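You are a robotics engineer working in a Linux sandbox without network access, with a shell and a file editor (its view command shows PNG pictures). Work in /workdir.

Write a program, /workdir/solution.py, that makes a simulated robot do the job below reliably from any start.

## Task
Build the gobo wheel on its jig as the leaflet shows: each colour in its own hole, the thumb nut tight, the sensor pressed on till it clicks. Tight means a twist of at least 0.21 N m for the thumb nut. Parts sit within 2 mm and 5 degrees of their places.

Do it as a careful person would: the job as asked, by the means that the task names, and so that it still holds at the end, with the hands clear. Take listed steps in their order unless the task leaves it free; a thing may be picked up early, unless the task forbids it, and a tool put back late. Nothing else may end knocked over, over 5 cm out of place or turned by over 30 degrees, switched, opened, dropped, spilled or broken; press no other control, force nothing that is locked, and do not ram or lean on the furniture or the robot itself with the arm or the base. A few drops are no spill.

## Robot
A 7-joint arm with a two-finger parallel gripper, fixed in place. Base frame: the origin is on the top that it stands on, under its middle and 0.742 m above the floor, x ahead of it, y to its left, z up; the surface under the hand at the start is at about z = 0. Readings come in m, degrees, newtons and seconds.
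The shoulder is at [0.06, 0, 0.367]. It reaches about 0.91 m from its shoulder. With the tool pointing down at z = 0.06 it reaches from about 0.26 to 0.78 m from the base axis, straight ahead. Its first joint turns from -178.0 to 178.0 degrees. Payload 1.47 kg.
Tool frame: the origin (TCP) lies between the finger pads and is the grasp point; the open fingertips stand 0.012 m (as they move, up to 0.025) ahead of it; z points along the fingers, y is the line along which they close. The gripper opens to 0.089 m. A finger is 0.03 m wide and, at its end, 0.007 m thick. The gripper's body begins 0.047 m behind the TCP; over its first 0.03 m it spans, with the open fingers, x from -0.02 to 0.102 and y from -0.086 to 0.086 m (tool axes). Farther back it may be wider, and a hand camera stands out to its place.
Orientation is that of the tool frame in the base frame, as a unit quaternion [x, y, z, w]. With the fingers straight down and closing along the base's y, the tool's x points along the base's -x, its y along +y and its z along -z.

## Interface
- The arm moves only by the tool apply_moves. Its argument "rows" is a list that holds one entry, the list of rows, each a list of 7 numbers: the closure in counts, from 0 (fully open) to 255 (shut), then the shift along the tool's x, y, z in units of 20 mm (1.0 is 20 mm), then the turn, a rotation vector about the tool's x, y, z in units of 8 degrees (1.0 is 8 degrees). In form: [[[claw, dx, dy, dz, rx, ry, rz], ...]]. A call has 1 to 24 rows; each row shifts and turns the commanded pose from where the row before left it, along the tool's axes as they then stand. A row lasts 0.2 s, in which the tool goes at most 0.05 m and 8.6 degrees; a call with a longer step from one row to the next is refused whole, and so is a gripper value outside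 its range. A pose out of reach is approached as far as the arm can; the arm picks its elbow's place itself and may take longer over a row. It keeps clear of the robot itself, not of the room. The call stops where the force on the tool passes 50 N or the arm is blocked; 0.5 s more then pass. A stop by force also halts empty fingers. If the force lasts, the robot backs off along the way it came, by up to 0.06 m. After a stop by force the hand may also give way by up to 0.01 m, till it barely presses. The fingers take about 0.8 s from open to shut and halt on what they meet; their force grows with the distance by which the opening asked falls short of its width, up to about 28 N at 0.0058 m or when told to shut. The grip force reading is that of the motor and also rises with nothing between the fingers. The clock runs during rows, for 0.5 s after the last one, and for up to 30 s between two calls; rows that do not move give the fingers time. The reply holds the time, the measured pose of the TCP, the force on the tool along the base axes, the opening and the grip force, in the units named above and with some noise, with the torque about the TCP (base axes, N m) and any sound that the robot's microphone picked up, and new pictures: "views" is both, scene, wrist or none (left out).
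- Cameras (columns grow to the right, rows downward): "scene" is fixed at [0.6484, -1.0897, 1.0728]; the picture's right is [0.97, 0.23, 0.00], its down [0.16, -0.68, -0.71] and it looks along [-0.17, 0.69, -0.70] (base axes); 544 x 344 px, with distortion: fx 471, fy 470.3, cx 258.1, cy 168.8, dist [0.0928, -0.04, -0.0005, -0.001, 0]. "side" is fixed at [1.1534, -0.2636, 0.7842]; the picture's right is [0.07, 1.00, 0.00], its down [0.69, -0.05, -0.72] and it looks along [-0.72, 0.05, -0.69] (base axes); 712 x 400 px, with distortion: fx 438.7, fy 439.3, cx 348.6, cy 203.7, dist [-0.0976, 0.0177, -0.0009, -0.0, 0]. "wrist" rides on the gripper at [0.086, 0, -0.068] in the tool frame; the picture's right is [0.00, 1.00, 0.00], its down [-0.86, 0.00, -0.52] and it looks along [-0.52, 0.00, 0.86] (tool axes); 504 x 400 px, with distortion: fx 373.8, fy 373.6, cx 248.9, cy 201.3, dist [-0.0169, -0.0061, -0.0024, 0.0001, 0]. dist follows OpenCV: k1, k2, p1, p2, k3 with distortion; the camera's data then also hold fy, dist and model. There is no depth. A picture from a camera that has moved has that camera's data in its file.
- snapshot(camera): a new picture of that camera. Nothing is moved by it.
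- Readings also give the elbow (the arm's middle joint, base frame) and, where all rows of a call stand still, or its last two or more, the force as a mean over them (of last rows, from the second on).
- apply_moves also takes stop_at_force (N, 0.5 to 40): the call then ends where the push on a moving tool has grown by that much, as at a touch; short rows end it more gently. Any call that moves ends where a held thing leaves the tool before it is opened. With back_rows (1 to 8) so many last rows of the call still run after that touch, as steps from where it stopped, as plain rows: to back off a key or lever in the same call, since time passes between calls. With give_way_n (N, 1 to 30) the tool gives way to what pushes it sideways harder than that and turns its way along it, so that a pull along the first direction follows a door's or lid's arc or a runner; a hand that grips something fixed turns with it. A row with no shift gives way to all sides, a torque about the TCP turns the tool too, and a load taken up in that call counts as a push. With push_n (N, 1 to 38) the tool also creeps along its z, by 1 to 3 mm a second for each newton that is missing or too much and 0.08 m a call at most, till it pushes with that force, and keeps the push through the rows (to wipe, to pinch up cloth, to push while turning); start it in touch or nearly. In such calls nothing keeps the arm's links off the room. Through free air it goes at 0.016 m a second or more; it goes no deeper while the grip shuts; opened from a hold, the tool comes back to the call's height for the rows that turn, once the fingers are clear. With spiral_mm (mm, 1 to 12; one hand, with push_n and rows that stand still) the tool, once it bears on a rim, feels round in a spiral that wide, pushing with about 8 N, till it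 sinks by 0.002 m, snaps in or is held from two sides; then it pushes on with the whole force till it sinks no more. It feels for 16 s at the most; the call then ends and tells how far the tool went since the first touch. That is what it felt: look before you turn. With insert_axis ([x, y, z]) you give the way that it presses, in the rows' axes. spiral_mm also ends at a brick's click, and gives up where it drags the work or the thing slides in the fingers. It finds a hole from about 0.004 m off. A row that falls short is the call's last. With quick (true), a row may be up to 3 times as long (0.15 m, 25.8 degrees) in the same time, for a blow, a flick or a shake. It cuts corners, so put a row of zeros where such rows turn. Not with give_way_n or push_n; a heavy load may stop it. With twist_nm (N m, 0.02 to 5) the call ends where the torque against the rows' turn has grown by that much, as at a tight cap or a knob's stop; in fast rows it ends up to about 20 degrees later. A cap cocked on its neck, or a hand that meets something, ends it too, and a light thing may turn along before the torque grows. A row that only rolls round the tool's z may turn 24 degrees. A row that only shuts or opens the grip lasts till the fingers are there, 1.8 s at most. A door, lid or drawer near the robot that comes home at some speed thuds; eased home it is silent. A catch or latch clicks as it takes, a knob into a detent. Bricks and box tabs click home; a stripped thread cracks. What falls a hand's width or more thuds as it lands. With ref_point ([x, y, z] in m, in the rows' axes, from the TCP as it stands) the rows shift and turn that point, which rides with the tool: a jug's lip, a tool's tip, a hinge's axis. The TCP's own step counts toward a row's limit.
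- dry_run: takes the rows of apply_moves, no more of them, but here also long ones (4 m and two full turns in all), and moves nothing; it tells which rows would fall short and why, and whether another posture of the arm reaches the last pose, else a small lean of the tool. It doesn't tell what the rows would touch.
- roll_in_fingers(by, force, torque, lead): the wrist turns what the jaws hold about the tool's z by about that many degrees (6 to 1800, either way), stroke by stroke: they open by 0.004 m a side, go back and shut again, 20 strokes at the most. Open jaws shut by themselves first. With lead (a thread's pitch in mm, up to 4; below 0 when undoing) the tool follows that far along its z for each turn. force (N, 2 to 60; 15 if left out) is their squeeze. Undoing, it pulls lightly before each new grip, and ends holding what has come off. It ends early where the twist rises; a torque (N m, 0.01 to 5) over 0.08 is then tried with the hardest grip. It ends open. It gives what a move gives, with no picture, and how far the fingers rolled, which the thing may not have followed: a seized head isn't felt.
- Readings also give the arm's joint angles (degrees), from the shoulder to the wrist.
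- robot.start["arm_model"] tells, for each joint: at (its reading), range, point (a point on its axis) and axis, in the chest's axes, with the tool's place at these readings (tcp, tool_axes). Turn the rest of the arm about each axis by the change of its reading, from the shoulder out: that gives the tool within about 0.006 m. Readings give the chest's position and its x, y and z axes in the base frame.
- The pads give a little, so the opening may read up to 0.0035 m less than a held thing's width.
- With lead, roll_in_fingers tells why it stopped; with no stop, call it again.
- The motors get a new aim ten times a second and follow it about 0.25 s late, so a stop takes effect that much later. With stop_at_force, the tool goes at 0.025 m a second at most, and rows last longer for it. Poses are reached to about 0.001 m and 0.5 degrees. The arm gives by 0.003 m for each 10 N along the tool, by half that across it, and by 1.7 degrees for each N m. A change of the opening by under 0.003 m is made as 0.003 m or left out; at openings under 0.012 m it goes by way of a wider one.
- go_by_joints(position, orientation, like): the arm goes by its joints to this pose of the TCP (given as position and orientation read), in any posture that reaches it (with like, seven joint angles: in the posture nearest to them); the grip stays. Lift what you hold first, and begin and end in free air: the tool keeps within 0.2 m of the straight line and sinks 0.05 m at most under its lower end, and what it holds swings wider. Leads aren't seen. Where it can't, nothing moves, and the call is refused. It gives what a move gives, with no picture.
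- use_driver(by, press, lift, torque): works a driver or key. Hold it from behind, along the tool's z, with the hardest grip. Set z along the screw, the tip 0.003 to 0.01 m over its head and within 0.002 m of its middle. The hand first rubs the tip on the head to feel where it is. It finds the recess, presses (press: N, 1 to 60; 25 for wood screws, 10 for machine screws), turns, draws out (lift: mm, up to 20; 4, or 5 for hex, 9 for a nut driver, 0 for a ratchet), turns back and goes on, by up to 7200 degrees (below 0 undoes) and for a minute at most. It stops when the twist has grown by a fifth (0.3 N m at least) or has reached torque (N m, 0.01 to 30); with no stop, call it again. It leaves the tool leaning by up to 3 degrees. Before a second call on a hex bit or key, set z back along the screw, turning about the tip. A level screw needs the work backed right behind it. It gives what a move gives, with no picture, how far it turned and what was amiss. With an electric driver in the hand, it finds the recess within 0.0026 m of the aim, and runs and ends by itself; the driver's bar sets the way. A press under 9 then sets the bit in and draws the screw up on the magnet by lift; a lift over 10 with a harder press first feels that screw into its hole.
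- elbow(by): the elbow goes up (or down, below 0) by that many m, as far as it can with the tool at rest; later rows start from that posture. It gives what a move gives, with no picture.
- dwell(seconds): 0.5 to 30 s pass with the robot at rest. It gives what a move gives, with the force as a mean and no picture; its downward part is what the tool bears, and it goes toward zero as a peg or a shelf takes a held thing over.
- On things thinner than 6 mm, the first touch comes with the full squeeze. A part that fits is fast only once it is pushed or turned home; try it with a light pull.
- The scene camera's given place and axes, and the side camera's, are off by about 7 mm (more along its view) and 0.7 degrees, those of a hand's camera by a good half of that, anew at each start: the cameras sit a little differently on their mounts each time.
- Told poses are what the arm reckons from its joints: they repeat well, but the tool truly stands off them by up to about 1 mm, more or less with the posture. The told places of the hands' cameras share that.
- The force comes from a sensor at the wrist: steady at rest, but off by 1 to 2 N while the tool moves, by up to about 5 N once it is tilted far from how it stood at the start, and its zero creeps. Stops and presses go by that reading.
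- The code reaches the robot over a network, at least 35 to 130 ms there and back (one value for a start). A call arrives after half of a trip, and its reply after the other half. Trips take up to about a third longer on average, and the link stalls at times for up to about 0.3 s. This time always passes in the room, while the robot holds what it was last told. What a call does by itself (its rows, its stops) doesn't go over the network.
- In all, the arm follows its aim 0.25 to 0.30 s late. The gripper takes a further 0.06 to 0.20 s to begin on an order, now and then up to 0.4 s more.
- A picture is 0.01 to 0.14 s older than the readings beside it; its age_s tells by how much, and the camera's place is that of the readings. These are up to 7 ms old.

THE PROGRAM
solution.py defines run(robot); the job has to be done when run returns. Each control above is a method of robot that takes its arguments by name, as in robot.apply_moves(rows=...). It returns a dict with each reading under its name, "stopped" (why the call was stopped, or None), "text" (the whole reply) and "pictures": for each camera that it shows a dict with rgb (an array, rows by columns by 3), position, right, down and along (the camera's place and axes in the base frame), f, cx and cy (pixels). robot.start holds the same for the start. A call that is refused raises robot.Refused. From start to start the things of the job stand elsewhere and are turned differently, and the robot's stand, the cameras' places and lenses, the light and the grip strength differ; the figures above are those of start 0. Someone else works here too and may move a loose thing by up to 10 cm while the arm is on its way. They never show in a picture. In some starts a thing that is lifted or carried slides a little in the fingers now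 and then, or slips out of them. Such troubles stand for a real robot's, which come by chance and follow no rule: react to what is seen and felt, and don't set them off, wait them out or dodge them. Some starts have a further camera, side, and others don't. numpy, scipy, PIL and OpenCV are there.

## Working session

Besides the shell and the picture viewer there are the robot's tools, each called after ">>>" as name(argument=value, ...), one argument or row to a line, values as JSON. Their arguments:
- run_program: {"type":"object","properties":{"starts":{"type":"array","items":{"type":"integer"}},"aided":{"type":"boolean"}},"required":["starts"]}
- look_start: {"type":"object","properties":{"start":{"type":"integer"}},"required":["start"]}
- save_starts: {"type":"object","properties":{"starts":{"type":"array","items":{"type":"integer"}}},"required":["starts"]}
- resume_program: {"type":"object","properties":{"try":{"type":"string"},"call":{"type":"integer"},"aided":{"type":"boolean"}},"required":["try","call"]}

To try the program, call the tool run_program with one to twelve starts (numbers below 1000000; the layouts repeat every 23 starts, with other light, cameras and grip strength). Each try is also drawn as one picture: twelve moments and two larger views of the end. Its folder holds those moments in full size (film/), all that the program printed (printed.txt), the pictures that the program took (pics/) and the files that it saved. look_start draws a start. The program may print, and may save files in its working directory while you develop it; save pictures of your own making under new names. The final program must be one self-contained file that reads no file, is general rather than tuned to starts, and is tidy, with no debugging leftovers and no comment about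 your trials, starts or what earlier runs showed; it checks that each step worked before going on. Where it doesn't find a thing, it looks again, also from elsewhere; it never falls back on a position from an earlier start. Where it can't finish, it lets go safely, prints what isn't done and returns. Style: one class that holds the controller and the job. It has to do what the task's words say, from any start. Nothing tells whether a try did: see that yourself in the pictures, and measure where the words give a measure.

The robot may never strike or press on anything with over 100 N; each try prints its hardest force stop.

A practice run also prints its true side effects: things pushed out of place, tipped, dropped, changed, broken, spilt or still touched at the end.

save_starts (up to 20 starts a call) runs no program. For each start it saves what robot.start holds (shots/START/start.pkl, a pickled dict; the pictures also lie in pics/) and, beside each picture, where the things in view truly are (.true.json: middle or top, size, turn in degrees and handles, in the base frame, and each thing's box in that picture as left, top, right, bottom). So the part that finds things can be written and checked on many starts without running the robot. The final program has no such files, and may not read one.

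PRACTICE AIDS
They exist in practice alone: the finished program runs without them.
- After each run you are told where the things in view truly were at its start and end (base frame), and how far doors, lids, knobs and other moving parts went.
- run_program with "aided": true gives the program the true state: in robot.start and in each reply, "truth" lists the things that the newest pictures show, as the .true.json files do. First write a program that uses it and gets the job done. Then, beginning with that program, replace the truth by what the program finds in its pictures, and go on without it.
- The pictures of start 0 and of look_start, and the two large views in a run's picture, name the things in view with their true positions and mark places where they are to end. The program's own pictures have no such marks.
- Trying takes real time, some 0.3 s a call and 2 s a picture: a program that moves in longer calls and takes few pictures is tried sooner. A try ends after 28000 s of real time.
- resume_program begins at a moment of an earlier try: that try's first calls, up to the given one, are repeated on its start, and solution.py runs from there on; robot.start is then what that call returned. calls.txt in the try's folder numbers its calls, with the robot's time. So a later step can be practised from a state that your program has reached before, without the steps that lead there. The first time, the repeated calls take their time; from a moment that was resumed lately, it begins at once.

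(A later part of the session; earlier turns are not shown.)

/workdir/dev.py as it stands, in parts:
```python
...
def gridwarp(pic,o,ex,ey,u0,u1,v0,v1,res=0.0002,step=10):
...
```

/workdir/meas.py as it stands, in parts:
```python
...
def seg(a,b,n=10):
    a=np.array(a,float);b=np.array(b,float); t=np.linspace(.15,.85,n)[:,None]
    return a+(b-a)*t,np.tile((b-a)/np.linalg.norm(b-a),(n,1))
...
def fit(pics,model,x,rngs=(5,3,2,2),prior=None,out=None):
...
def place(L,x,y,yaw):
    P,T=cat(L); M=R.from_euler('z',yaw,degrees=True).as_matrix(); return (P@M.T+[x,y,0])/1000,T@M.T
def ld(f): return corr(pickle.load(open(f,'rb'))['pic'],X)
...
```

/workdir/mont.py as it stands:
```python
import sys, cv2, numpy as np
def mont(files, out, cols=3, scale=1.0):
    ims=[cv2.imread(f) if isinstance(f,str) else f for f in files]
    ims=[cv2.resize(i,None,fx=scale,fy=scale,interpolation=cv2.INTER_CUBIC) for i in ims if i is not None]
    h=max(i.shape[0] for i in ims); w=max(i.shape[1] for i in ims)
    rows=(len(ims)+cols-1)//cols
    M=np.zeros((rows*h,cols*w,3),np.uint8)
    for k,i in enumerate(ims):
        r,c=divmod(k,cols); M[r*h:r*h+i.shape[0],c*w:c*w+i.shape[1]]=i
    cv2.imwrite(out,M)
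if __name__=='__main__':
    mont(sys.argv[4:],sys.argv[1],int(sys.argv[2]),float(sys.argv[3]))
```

View /workdir/v/a.png

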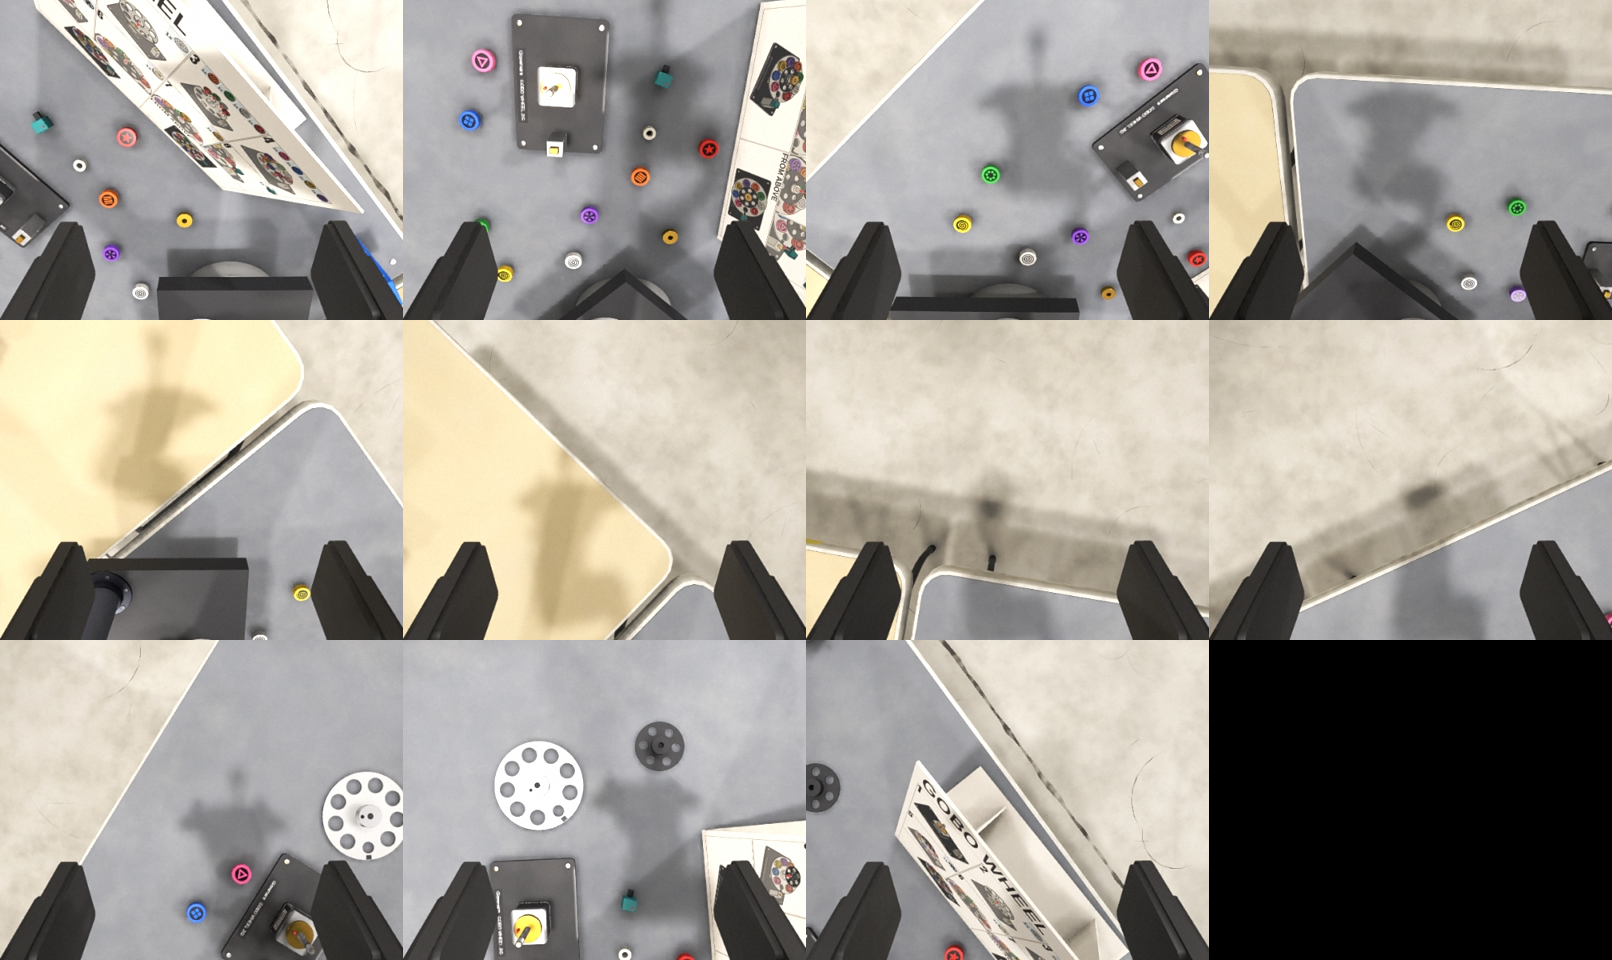

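>>> run_program(
  starts=[12,13,14,15,16,17,18,19,20,21,22],
  aided=true,
)

```text
start 12: the program ran to its end; ended at 43 s after 28 calls; force stops 0; side effects: none; picture: runs/010_start12/film.png
truly, at the start (base frame, m): gobo carrier middle [0.337, 0.055, 0.008], turned -39.0 degrees; red gobo middle [0.517, -0.276, 0.009], turned -25.0 degrees; white gobo middle [0.756, -0.215, 0.009], turned -142.0 degrees; green gobo middle [0.66, -0.21, 0.009], turned -85.0 degrees; orange gobo middle [0.528, 0.108, 0.009], turned -133.0 degrees; purple gobo middle [0.759, -0.307, 0.009], turned 165.0 degrees; yellow gobo middle [0.591, -0.331, 0.009], turned 169.0 degrees; blue gobo middle [0.722, -0.37, 0.009], turned -148.0 degrees; pink gobo middle [0.66, -0.438, 0.009], turned 26.0 degrees; retaining disc middle [0.432, 0.243, 0.007], turned -64.0 degrees; nylon collar middle [0.683, 0.062, 0.005], turned -121.0 degrees; thumb nut middle [0.642, -0.05, 0.007], turned 104.0 degrees; index sensor middle [0.664, -0.346, 0.011], turned -28.0 degrees
truly, at the end (base frame, m): gobo carrier middle [0.337, 0.055, 0.008], turned -39.0 degrees; red gobo middle [0.517, -0.276, 0.009], turned -25.0 degrees; white gobo middle [0.756, -0.215, 0.009], turned -142.0 degrees; green gobo middle [0.66, -0.21, 0.009], turned -85.0 degrees; orange gobo middle [0.528, 0.108, 0.009], turned -133.0 degrees; purple gobo middle [0.759, -0.307, 0.009], turned 165.0 degrees; yellow gobo middle [0.591, -0.331, 0.009], turned 169.0 degrees; blue gobo middle [0.722, -0.37, 0.009], turned -148.0 degrees; pink gobo middle [0.66, -0.438, 0.009], turned 26.0 degrees; retaining disc middle [0.432, 0.243, 0.007], turned -64.0 degrees; nylon collar middle [0.683, 0.062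, 0.005], turned -121.0 degrees; thumb nut middle [0.642, -0.05, 0.007], turned 104.0 degrees; index sensor middle [0.664, -0.346, 0.011], turned -28.0 degrees

start 13: the program ran to its end; ended at 44 s after 29 calls; force stops 0; side effects: none; picture: runs/010_start13/film.png
truly, at the start (base frame, m): gobo carrier middle [0.593, -0.384, 0.008], turned 164.0 degrees; red gobo middle [0.457, 0.114, 0.009], turned -2.0 degrees; white gobo middle [0.216, -0.162, 0.009], turned 175.0 degrees; green gobo middle [0.323, 0.163, 0.009], turned 129.0 degrees; orange gobo middle [0.312, -0.268, 0.009], turned 117.0 degrees; purple gobo middle [0.151, -0.135, 0.009], turned -145.0 degrees; yellow gobo middle [0.342, 0.057, 0.009], turned 0.0 degrees; blue gobo middle [0.373, -0.293, 0.009], turned 157.0 degrees; pink gobo middle [0.28, -0.209, 0.009], turned 169.0 degrees; retaining disc middle [0.41, -0.462, 0.007], turned -57.0 degrees; nylon collar middle [0.536, -0.169, 0.005], turned -80.0 degrees; thumb nut middle [0.43, -0.034, 0.007], turned 89.0 degrees; index sensor middle [0.285, -0.388, 0.011], turned 8.0 degrees
truly, at the end (base frame, m): gobo carrier middle [0.593, -0.384, 0.008], turned 164.0 degrees; red gobo middle [0.457, 0.114, 0.009], turned -2.0 degrees; white gobo middle [0.216, -0.162, 0.009], turned 175.0 degrees; green gobo middle [0.323, 0.163, 0.009], turned 129.0 degrees; orange gobo middle [0.312, -0.268, 0.009], turned 117.0 degrees; purple gobo middle [0.151, -0.135, 0.009], turned -145.0 degrees; yellow gobo middle [0.342, 0.057, 0.009], turned 0.0 degrees; blue gobo middle [0.373, -0.293, 0.009], turned 157.0 degrees; pink gobo middle [0.28, -0.209, 0.009], turned 169.0 degrees; retaining disc middle [0.41, -0.462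, 0.007], turned -57.0 degrees; nylon collar middle [0.536, -0.169, 0.005], turned -80.0 degrees; thumb nut middle [0.43, -0.034, 0.007], turned 89.0 degrees; index sensor middle [0.285, -0.388, 0.011], turned 8.0 degrees; leaflet middle [0.164, -0.509, 0.133], turned 129.0 degrees

start 14: the program ran to its end; ended at 48 s after 29 calls; force stops 0; side effects: none; picture: runs/010_start14/film.png
truly, at the start (base frame, m): gobo carrier middle [0.251, 0.082, 0.008], turned -28.0 degrees; red gobo middle [0.177, -0.593, 0.009], turned 121.0 degrees; white gobo middle [0.067, -0.304, 0.009], turned -60.0 degrees; green gobo middle [0.303, -0.366, 0.009], turned -128.0 degrees; orange gobo middle [0.173, -0.137, 0.01], turned -76.0 degrees; purple gobo middle [0.418, -0.377, 0.009], turned 16.0 degrees; yellow gobo middle [0.323, -0.547, 0.009], turned -71.0 degrees; blue gobo middle [0.1, -0.189, 0.009], turned 159.0 degrees; pink gobo middle [0.197, -0.297, 0.009], turned 137.0 degrees; retaining disc middle [0.437, 0.079, 0.007], turned -159.0 degrees; nylon collar middle [0.438, -0.259, 0.005], turned 38.0 degrees; thumb nut middle [0.408, -0.134, 0.007], turned -164.0 degrees; index sensor middle [0.424, -0.473, 0.011], turned -148.0 degrees; leaflet middle [0.624, -0.039, 0.133], turned -83.0 degrees
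truly, at the end (base frame, m): gobo carrier middle [0.251, 0.082, 0.008], turned -28.0 degrees; red gobo middle [0.177, -0.593, 0.009], turned 121.0 degrees; white gobo middle [0.067, -0.304, 0.009], turned -60.0 degrees; green gobo middle [0.303, -0.366, 0.009], turned -128.0 degrees; orange gobo middle [0.173, -0.137, 0.01], turned -76.0 degrees; purple gobo middle [0.418, -0.377, 0.009], turned 16.0 degrees; yellow gobo middle [0.323, -0.547, 0.009], turned -71.0 degrees; blue gobo middle [0.1, -0.189, 0.009], turned 159.0 degrees; pink gobo middle [0.197, -0.297, 0.009], turned 137.0 degrees; retaining disc middle [0.437, 0.079, 0.007], turned -159.0 degrees; nylon collar middle [0.438, -0.259, 0.005], turned 38.0 degrees; thumb nut middle [0.408, -0.134, 0.007], turned -164.0 degrees; index sensor middle [0.424, -0.473, 0.011], turned -148.0 degrees

start 15: the program ran to its end; ended at 51 s after 31 calls; force stops 0; side effects: none; picture: runs/010_start15/film.png
truly, at the start (base frame, m): gobo carrier middle [0.672, 0.356, 0.008], turned -134.0 degrees; red gobo middle [0.341, 0.34, 0.009], turned -113.0 degrees; white gobo middle [0.12, 0.265, 0.009], turned 92.0 degrees; green gobo middle [0.371, 0.197, 0.009], turned -154.0 degrees; orange gobo middle [0.285, 0.07, 0.009], turned 130.0 degrees; purple gobo middle [0.233, 0.297, 0.009], turned 21.0 degrees; yellow gobo middle [0.051, 0.294, 0.009], turned 80.0 degrees; blue gobo middle [0.447, 0.145, 0.009], turned -151.0 degrees; pink gobo middle [0.406, 0.392, 0.009], turned -67.0 degrees; retaining disc middle [0.655, 0.134, 0.007], turned 99.0 degrees; nylon collar middle [0.42, 0.004, 0.005], turned -37.0 degrees; thumb nut middle [0.569, 0.117, 0.007], turned -166.0 degrees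; index sensor middle [0.315, 0.252, 0.011], turned 15.0 degrees
truly, at the end (base frame, m): gobo carrier middle [0.672, 0.356, 0.008], turned -134.0 degrees; red gobo middle [0.341, 0.34, 0.009], turned -113.0 degrees; white gobo middle [0.12, 0.265, 0.009], turned 92.0 degrees; green gobo middle [0.371, 0.197, 0.009], turned -154.0 degrees; orange gobo middle [0.285, 0.07, 0.009], turned 130.0 degrees; purple gobo middle [0.233, 0.297, 0.009], turned 21.0 degrees; yellow gobo middle [0.051, 0.294, 0.009], turned 80.0 degrees; blue gobo middle [0.447, 0.145, 0.009], turned -151.0 degrees; pink gobo middle [0.406, 0.392, 0.009], turned -67.0 degrees; retaining disc middle [0.655, 0.134, 0.007], turned 99.0 degrees; nylon collar middle [0.42, 0.004, 0.005], turned -37.0 degrees; thumb nut middle [0.569, 0.117, 0.007], turned -166.0 degrees; index sensor middle [0.315, 0.252, 0.011], turned 15.0 degrees

start 16: the program ran to its end; ended at 55 s after 31 calls; force stops 0; side effects: none; picture: runs/010_start16/film.png
truly, at the start (base frame, m): gobo carrier middle [0.02, 0.295, 0.008], turned 7.0 degrees; red gobo middle [0.363, 0.103, 0.009], turned -115.0 degrees; white gobo middle [0.181, 0.09, 0.009], turned -174.0 degrees; green gobo middle [0.574, 0.48, 0.009], turned -40.0 degrees; orange gobo middle [0.531, 0.351, 0.009], turned -41.0 degrees; purple gobo middle [0.703, 0.265, 0.009], turned -65.0 degrees; yellow gobo middle [0.475, 0.08, 0.009], turned -100.0 degrees; blue gobo middle [0.424, 0.19, 0.009], turned 59.0 degrees; pink gobo middle [0.38, 0.382, 0.009], turned -126.0 degrees; retaining disc middle [0.207, 0.392, 0.007], turned -80.0 degrees; nylon collar middle [0.029, 0.457, 0.005], turned 71.0 degrees; thumb nut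 middle [0.487, 0.437, 0.007], turned -52.0 degrees; index sensor middle [0.298, 0.356, 0.011], turned -38.0 degrees; leaflet middle [0.126, 0.614, 0.133], turned 3.0 degrees
truly, at the end (base frame, m): gobo carrier middle [0.02, 0.295, 0.008], turned 7.0 degrees; red gobo middle [0.363, 0.103, 0.009], turned -115.0 degrees; white gobo middle [0.181, 0.09, 0.009], turned -174.0 degrees; green gobo middle [0.574, 0.48, 0.009], turned -40.0 degrees; orange gobo middle [0.531, 0.351, 0.009], turned -41.0 degrees; purple gobo middle [0.703, 0.265, 0.009], turned -65.0 degrees; yellow gobo middle [0.475, 0.08, 0.009], turned -100.0 degrees; blue gobo middle [0.424, 0.19, 0.009], turned 59.0 degrees; pink gobo middle [0.38, 0.382, 0.009], turned -126.0 degrees; retaining disc middle [0.207, 0.392, 0.007], turned -80.0 degrees; nylon collar middle [0.029, 0.457, 0.005], turned 71.0 degrees; thumb nut middle [0.487, 0.437, 0.007], turned -52.0 degrees; index sensor middle [0.298, 0.356, 0.011], turned -38.0 degrees

start 17: the program ran to its end; ended at 53 s after 30 calls; force stops 0; side effects: none; picture: runs/010_start17/film.png
truly, at the start (base frame, m): gobo carrier middle [0.712, -0.364, 0.008], turned -174.0 degrees; red gobo middle [0.314, -0.23, 0.009], turned 165.0 degrees; white gobo middle [0.113, -0.169, 0.009], turned 112.0 degrees; green gobo middle [0.277, -0.143, 0.009], turned 19.0 degrees; orange gobo middle [0.365, -0.088, 0.009], turned -169.0 degrees; purple gobo middle [0.236, -0.226, 0.009], turned 110.0 degrees; yellow gobo middle [0.458, 0.112, 0.009], turned 11.0 degrees; blue gobo middle [0.302, 0.147, 0.009], turned -143.0 degrees; pink gobo middle [0.346, -0.301, 0.009], turned 11.0 degrees; retaining disc middle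 [0.522, -0.5, 0.007], turned -129.0 degrees; nylon collar middle [0.466, -0.384, 0.005], turned -53.0 degrees; thumb nut middle [0.421, -0.033, 0.007], turned 156.0 degrees; index sensor middle [0.614, -0.078, 0.011], turned -69.0 degrees
truly, at the end (base frame, m): gobo carrier middle [0.712, -0.364, 0.008], turned -174.0 degrees; red gobo middle [0.314, -0.23, 0.009], turned 165.0 degrees; white gobo middle [0.113, -0.169, 0.009], turned 112.0 degrees; green gobo middle [0.277, -0.143, 0.009], turned 19.0 degrees; orange gobo middle [0.365, -0.088, 0.009], turned -169.0 degrees; purple gobo middle [0.236, -0.226, 0.009], turned 110.0 degrees; yellow gobo middle [0.458, 0.112, 0.009], turned 11.0 degrees; blue gobo middle [0.302, 0.147, 0.009], turned -143.0 degrees; pink gobo middle [0.346, -0.301, 0.009], turned 11.0 degrees; retaining disc middle [0.522, -0.5, 0.007], turned -129.0 degrees; nylon collar middle [0.466, -0.384, 0.005], turned -53.0 degrees; thumb nut middle [0.421, -0.033, 0.007], turned 156.0 degrees; index sensor middle [0.614, -0.078, 0.011], turned -69.0 degrees; leaflet middle [0.25, -0.502, 0.133], turned 136.0 degrees

start 18: the program ran to its end; ended at 50 s after 30 calls; force stops 0; side effects: none; picture: runs/010_start18/film.png
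truly, at the start (base frame, m): gobo carrier middle [0.199, 0.267, 0.008], turned 118.0 degrees; red gobo middle [0.528, -0.12, 0.009], turned 133.0 degrees; white gobo middle [0.284, -0.121, 0.009], turned 27.0 degrees; green gobo middle [0.605, -0.346, 0.009], turned 165.0 degrees; orange gobo middle [0.617, -0.201, 0.009], turned 89.0 degrees; purple gobo middle [0.683, -0.055, 0.009], turned 75.0 degrees; yellow gobo middle [0.49, -0.269, 0.009], turned -160.0 degrees; blue gobo middle [0.596, 0.054, 0.009], turned 69.0 degrees; pink gobo middle [0.505, -0.183, 0.009], turned 168.0 degrees; retaining disc middle [0.485, 0.106, 0.007], turned 96.0 degrees; nylon collar middle [0.288, 0.172, 0.005], turned -120.0 degrees; thumb nut middle [0.44, -0.08, 0.007], turned 43.0 degrees; index sensor middle [0.355, -0.267, 0.011], turned -112.0 degrees; leaflet middle [0.615, 0.318, 0.133], turned -45.0 degrees
truly, at the end (base frame, m): gobo carrier middle [0.199, 0.267, 0.008], turned 118.0 degrees; red gobo middle [0.528, -0.12, 0.009], turned 133.0 degrees; white gobo middle [0.284, -0.121, 0.009], turned 27.0 degrees; green gobo middle [0.605, -0.346, 0.009], turned 165.0 degrees; orange gobo middle [0.617, -0.201, 0.009], turned 89.0 degrees; purple gobo middle [0.683, -0.055, 0.009], turned 75.0 degrees; yellow gobo middle [0.49, -0.269, 0.009], turned -160.0 degrees; blue gobo middle [0.596, 0.054, 0.009], turned 69.0 degrees; pink gobo middle [0.505, -0.183, 0.009], turned 168.0 degrees; retaining disc middle [0.485, 0.106, 0.007], turned 96.0 degrees; nylon collar middle [0.288, 0.172, 0.005], turned -120.0 degrees; thumb nut middle [0.44, -0.08, 0.007], turned 43.0 degrees; index sensor middle [0.355, -0.267, 0.011], turned -112.0 degrees

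start 19: the program ran to its end; ended at 48 s after 29 calls; force stops 0; side effects: none; picture: runs/010_start19/film.png
truly, at the start (base frame, m): gobo carrier middle [0.843, -0.059, 0.008], turned -165.0 degrees; red gobo middle [0.362, -0.143, 0.009], turned 115.0 degrees; white gobo middle [0.271, -0.166, 0.009], turned -55.0 degrees; green gobo middle [0.253, -0.04, 0.009], turned -27.0 degrees; orange gobo middle [0.629, -0.327, 0.009], turned -43.0 degrees; purple gobo middle [0.173, 0.004, 0.009], turned -69.0 degrees; yellow gobo middle [0.157, -0.232, 0.009], turned -128.0 degrees; blue gobo middle [0.383, -0.398, 0.009], turned -29.0 degrees; pink gobo middle [0.623, -0.058, 0.009], turned -147.0 degrees; retaining disc middle [0.821, -0.268, 0.007], turned 14.0 degrees; nylon collar middle [0.531, -0.339, 0.005], turned 129.0 degrees; thumb nut middle [0.584, -0.262, 0.007], turned -136.0 degrees; index sensor middle [0.255, -0.259, 0.011], turned 66.0 degrees
truly, at the end (base frame, m): gobo carrier middle [0.843, -0.059, 0.008], turned -165.0 degrees; red gobo middle [0.362, -0.143, 0.009], turned 115.0 degrees; white gobo middle [0.271, -0.166, 0.009], turned -55.0 degrees; green gobo middle [0.253, -0.04, 0.009], turned -27.0 degrees; orange gobo middle [0.629, -0.327, 0.009], turned -43.0 degrees; purple gobo middle [0.173, 0.004, 0.009], turned -69.0 degrees; yellow gobo middle [0.157, -0.232, 0.009], turned -128.0 degrees; blue gobo middle [0.383, -0.398, 0.009], turned -29.0 degrees; pink gobo middle [0.623, -0.058, 0.009], turned -147.0 degrees; retaining disc middle [0.821, -0.268, 0.007], turned 14.0 degrees; nylon collar middle [0.531, -0.339, 0.005], turned 129.0 degrees; thumb nut middle [0.584, -0.262, 0.007],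 turned -136.0 degrees; index sensor middle [0.255, -0.259, 0.011], turned 66.0 degrees; lamp box middle [0.07, -0.628, 0.065], turned 176.0 degrees

start 20: the program ran to its end; ended at 53 s after 30 calls; force stops 0; side effects: none; picture: runs/010_start20/film.png
truly, at the start (base frame, m): gobo carrier middle [0.723, 0.21, 0.008], turned -104.0 degrees; red gobo middle [0.509, -0.087, 0.009], turned 62.0 degrees; white gobo middle [0.525, -0.152, 0.009], turned 84.0 degrees; green gobo middle [0.427, 0.162, 0.009], turned -143.0 degrees; orange gobo middle [0.496, 0.238, 0.009], turned 98.0 degrees; purple gobo middle [0.255, -0.154, 0.009], turned -79.0 degrees; yellow gobo middle [0.324, -0.19, 0.009], turned 82.0 degrees; blue gobo middle [0.343, 0.062, 0.009], turned 82.0 degrees; pink gobo middle [0.411, -0.095, 0.009], turned -144.0 degrees; retaining disc middle [0.805, -0.079, 0.007], turned 46.0 degrees; nylon collar middle [0.714, -0.108, 0.005], turned -94.0 degrees; thumb nut middle [0.199, 0.051, 0.007], turned 22.0 degrees; index sensor middle [0.289, 0.144, 0.011], turned -86.0 degrees; leaflet middle [0.588, -0.326, 0.133], turned -175.0 degrees
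truly, at the end (base frame, m): gobo carrier middle [0.723, 0.21, 0.008], turned -104.0 degrees; red gobo middle [0.509, -0.087, 0.009], turned 62.0 degrees; white gobo middle [0.525, -0.152, 0.009], turned 84.0 degrees; green gobo middle [0.427, 0.162, 0.009], turned -143.0 degrees; orange gobo middle [0.496, 0.238, 0.009], turned 98.0 degrees; purple gobo middle [0.255, -0.154, 0.009], turned -79.0 degrees; yellow gobo middle [0.324, -0.19, 0.009], turned 82.0 degrees; blue gobo middle [0.343, 0.062, 0.009], turned 82.0 degrees; pink gobo middle [0.411, -0.095, 0.009], turned -144.0 degrees; retaining disc middle [0.805, -0.079, 0.007], turned 46.0 degrees; nylon collar middle [0.714, -0.108, 0.005], turned -94.0 degrees; thumb nut middle [0.199, 0.051, 0.007], turned 22.0 degrees; index sensor middle [0.289, 0.144, 0.011], turned -86.0 degrees; lamp box middle [0.048, -0.424, 0.065], turned 177.0 degrees

start 21: the program ran to its end; ended at 53 s after 31 calls; force stops 0; side effects: none; picture: runs/010_start21/film.png
truly, at the start (base frame, m): gobo carrier middle [0.037, 0.326, 0.008], turned 153.0 degrees; red gobo middle [0.612, 0.242, 0.009], turned -90.0 degrees; white gobo middle [0.563, 0.043, 0.009], turned -72.0 degrees; green gobo middle [0.631, 0.496, 0.009], turned -33.0 degrees; orange gobo middle [0.517, 0.261, 0.009], turned 27.0 degrees; purple gobo middle [0.743, 0.264, 0.009], turned 26.0 degrees; yellow gobo middle [0.68, 0.336, 0.009], turned -175.0 degrees; blue gobo middle [0.428, 0.416, 0.009], turned -141.0 degrees; pink gobo middle [0.346, 0.377, 0.009], turned 123.0 degrees; retaining disc middle [0.223, 0.473, 0.007], turned 95.0 degrees; nylon collar middle [0.332, 0.468, 0.005], turned -162.0 degrees; thumb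 nut middle [0.551, 0.197, 0.007], turned -95.0 degrees; index sensor middle [0.595, 0.293, 0.011], turned 96.0 degrees; leaflet middle [0.38, 0.674, 0.133], turned 0.0 degrees
truly, at the end (base frame, m): gobo carrier middle [0.037, 0.326, 0.008], turned 153.0 degrees; red gobo middle [0.612, 0.242, 0.009], turned -90.0 degrees; white gobo middle [0.563, 0.043, 0.009], turned -72.0 degrees; green gobo middle [0.631, 0.496, 0.009], turned -33.0 degrees; orange gobo middle [0.517, 0.261, 0.009], turned 27.0 degrees; purple gobo middle [0.743, 0.264, 0.009], turned 26.0 degrees; yellow gobo middle [0.68, 0.336, 0.009], turned -175.0 degrees; blue gobo middle [0.428, 0.416, 0.009], turned -141.0 degrees; pink gobo middle [0.346, 0.377, 0.009], turned 123.0 degrees; retaining disc middle [0.223, 0.473, 0.007], turned 95.0 degrees; nylon collar middle [0.332, 0.468, 0.005], turned -162.0 degrees; thumb nut middle [0.551, 0.197, 0.007], turned -95.0 degrees; index sensor middle [0.595, 0.293, 0.011], turned 96.0 degrees

start 22: the program ran to its end; ended at 50 s after 30 calls; force stops 0; side effects: none; picture: runs/010_start22/film.png
truly, at the start (base frame, m): gobo carrier middle [0.777, -0.254, 0.008], turned -170.0 degrees; red gobo middle [0.551, -0.049, 0.009], turned -164.0 degrees; white gobo middle [0.356, 0.177, 0.009], turned 92.0 degrees; green gobo middle [0.216, -0.196, 0.009], turned -79.0 degrees; orange gobo middle [0.157, 0.087, 0.009], turned 123.0 degrees; purple gobo middle [0.181, -0.107, 0.009], turned -40.0 degrees; yellow gobo middle [0.462, -0.319, 0.009], turned -120.0 degrees; blue gobo middle [0.303, -0.166, 0.009], turned 174.0 degrees; pink gobo middle [0.263, 0.011, 0.009], turned -1.0 degrees; retaining disc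 middle [0.679, -0.452, 0.007], turned -61.0 degrees; nylon collar middle [0.498, -0.37, 0.005], turned 138.0 degrees; thumb nut middle [0.642, -0.068, 0.007], turned 111.0 degrees; index sensor middle [0.44, 0.061, 0.011], turned 0.0 degrees
truly, at the end (base frame, m): gobo carrier middle [0.777, -0.254, 0.008], turned -170.0 degrees; red gobo middle [0.551, -0.049, 0.009], turned -164.0 degrees; white gobo middle [0.356, 0.177, 0.009], turned 92.0 degrees; green gobo middle [0.216, -0.196, 0.009], turned -79.0 degrees; orange gobo middle [0.157, 0.087, 0.009], turned 123.0 degrees; purple gobo middle [0.181, -0.107, 0.009], turned -40.0 degrees; yellow gobo middle [0.462, -0.319, 0.009], turned -120.0 degrees; blue gobo middle [0.303, -0.166, 0.009], turned 174.0 degrees; pink gobo middle [0.263, 0.011, 0.009], turned -1.0 degrees; retaining disc middle [0.679, -0.452, 0.007], turned -61.0 degrees; nylon collar middle [0.498, -0.37, 0.005], turned 138.0 degrees; thumb nut middle [0.642, -0.068, 0.007], turned 111.0 degrees; index sensor middle [0.44, 0.061, 0.011], turned 0.0 degrees; leaflet middle [0.292, -0.49, 0.133], turned 145.0 degrees
```

```bash
cd /workdir
python3 - <<'E'
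from meas import *
P=[ld(f'runs/003_start0/leaf_{n}.pkl') for n in ('all','00','09','06')]
def model(x,k):
    a=np.radians(x[3]); up=np.array([0,np.cos(a),np.sin(a)]); o=np.array([0,-96.5,x[4]])
    f=lambda u,v:o+[u,0,0]+up*v
    L=[seg(f(-210,v),f(210,v),30) for v in (0,x[5],x[6],x[7],x[8])]+[seg(f(u,0),f(u,x[5]),20) for u in (-210,210)]+[seg(f(u,x[6]),f(u,x[8]),20) for u in (-100,0,100)]
    return place(L,*x[:3])
out=[]
x=fit(P[:1],model,[716,114,-49,62,2,297,92,180,268],rngs=(8,5,3))
x=fit(P,model,x,rngs=(10,5,3,2),out=out)
a=np.radians(x[3]); M=R.from_euler('z',x[2],degrees=True).as_matrix()
im=gridwarp(P[0],(M@[0,-96.5,x[4]]+[x[0],x[1],0])/1000,M[:,0],M@[0,np.cos(a),np.sin(a)],-.22,.22,-.01,.31,res=.0005,step=20)
cv2.imwrite('v/a.png',im)
E
```

```text
[716.31 113.47 -49.19  60.03   4.64 300.    94.63 183.32 268.  ] med 0.31
[716.98 113.89 -49.26  60.26   4.36 300.04  93.79 181.65 270.41] med 0.0
```

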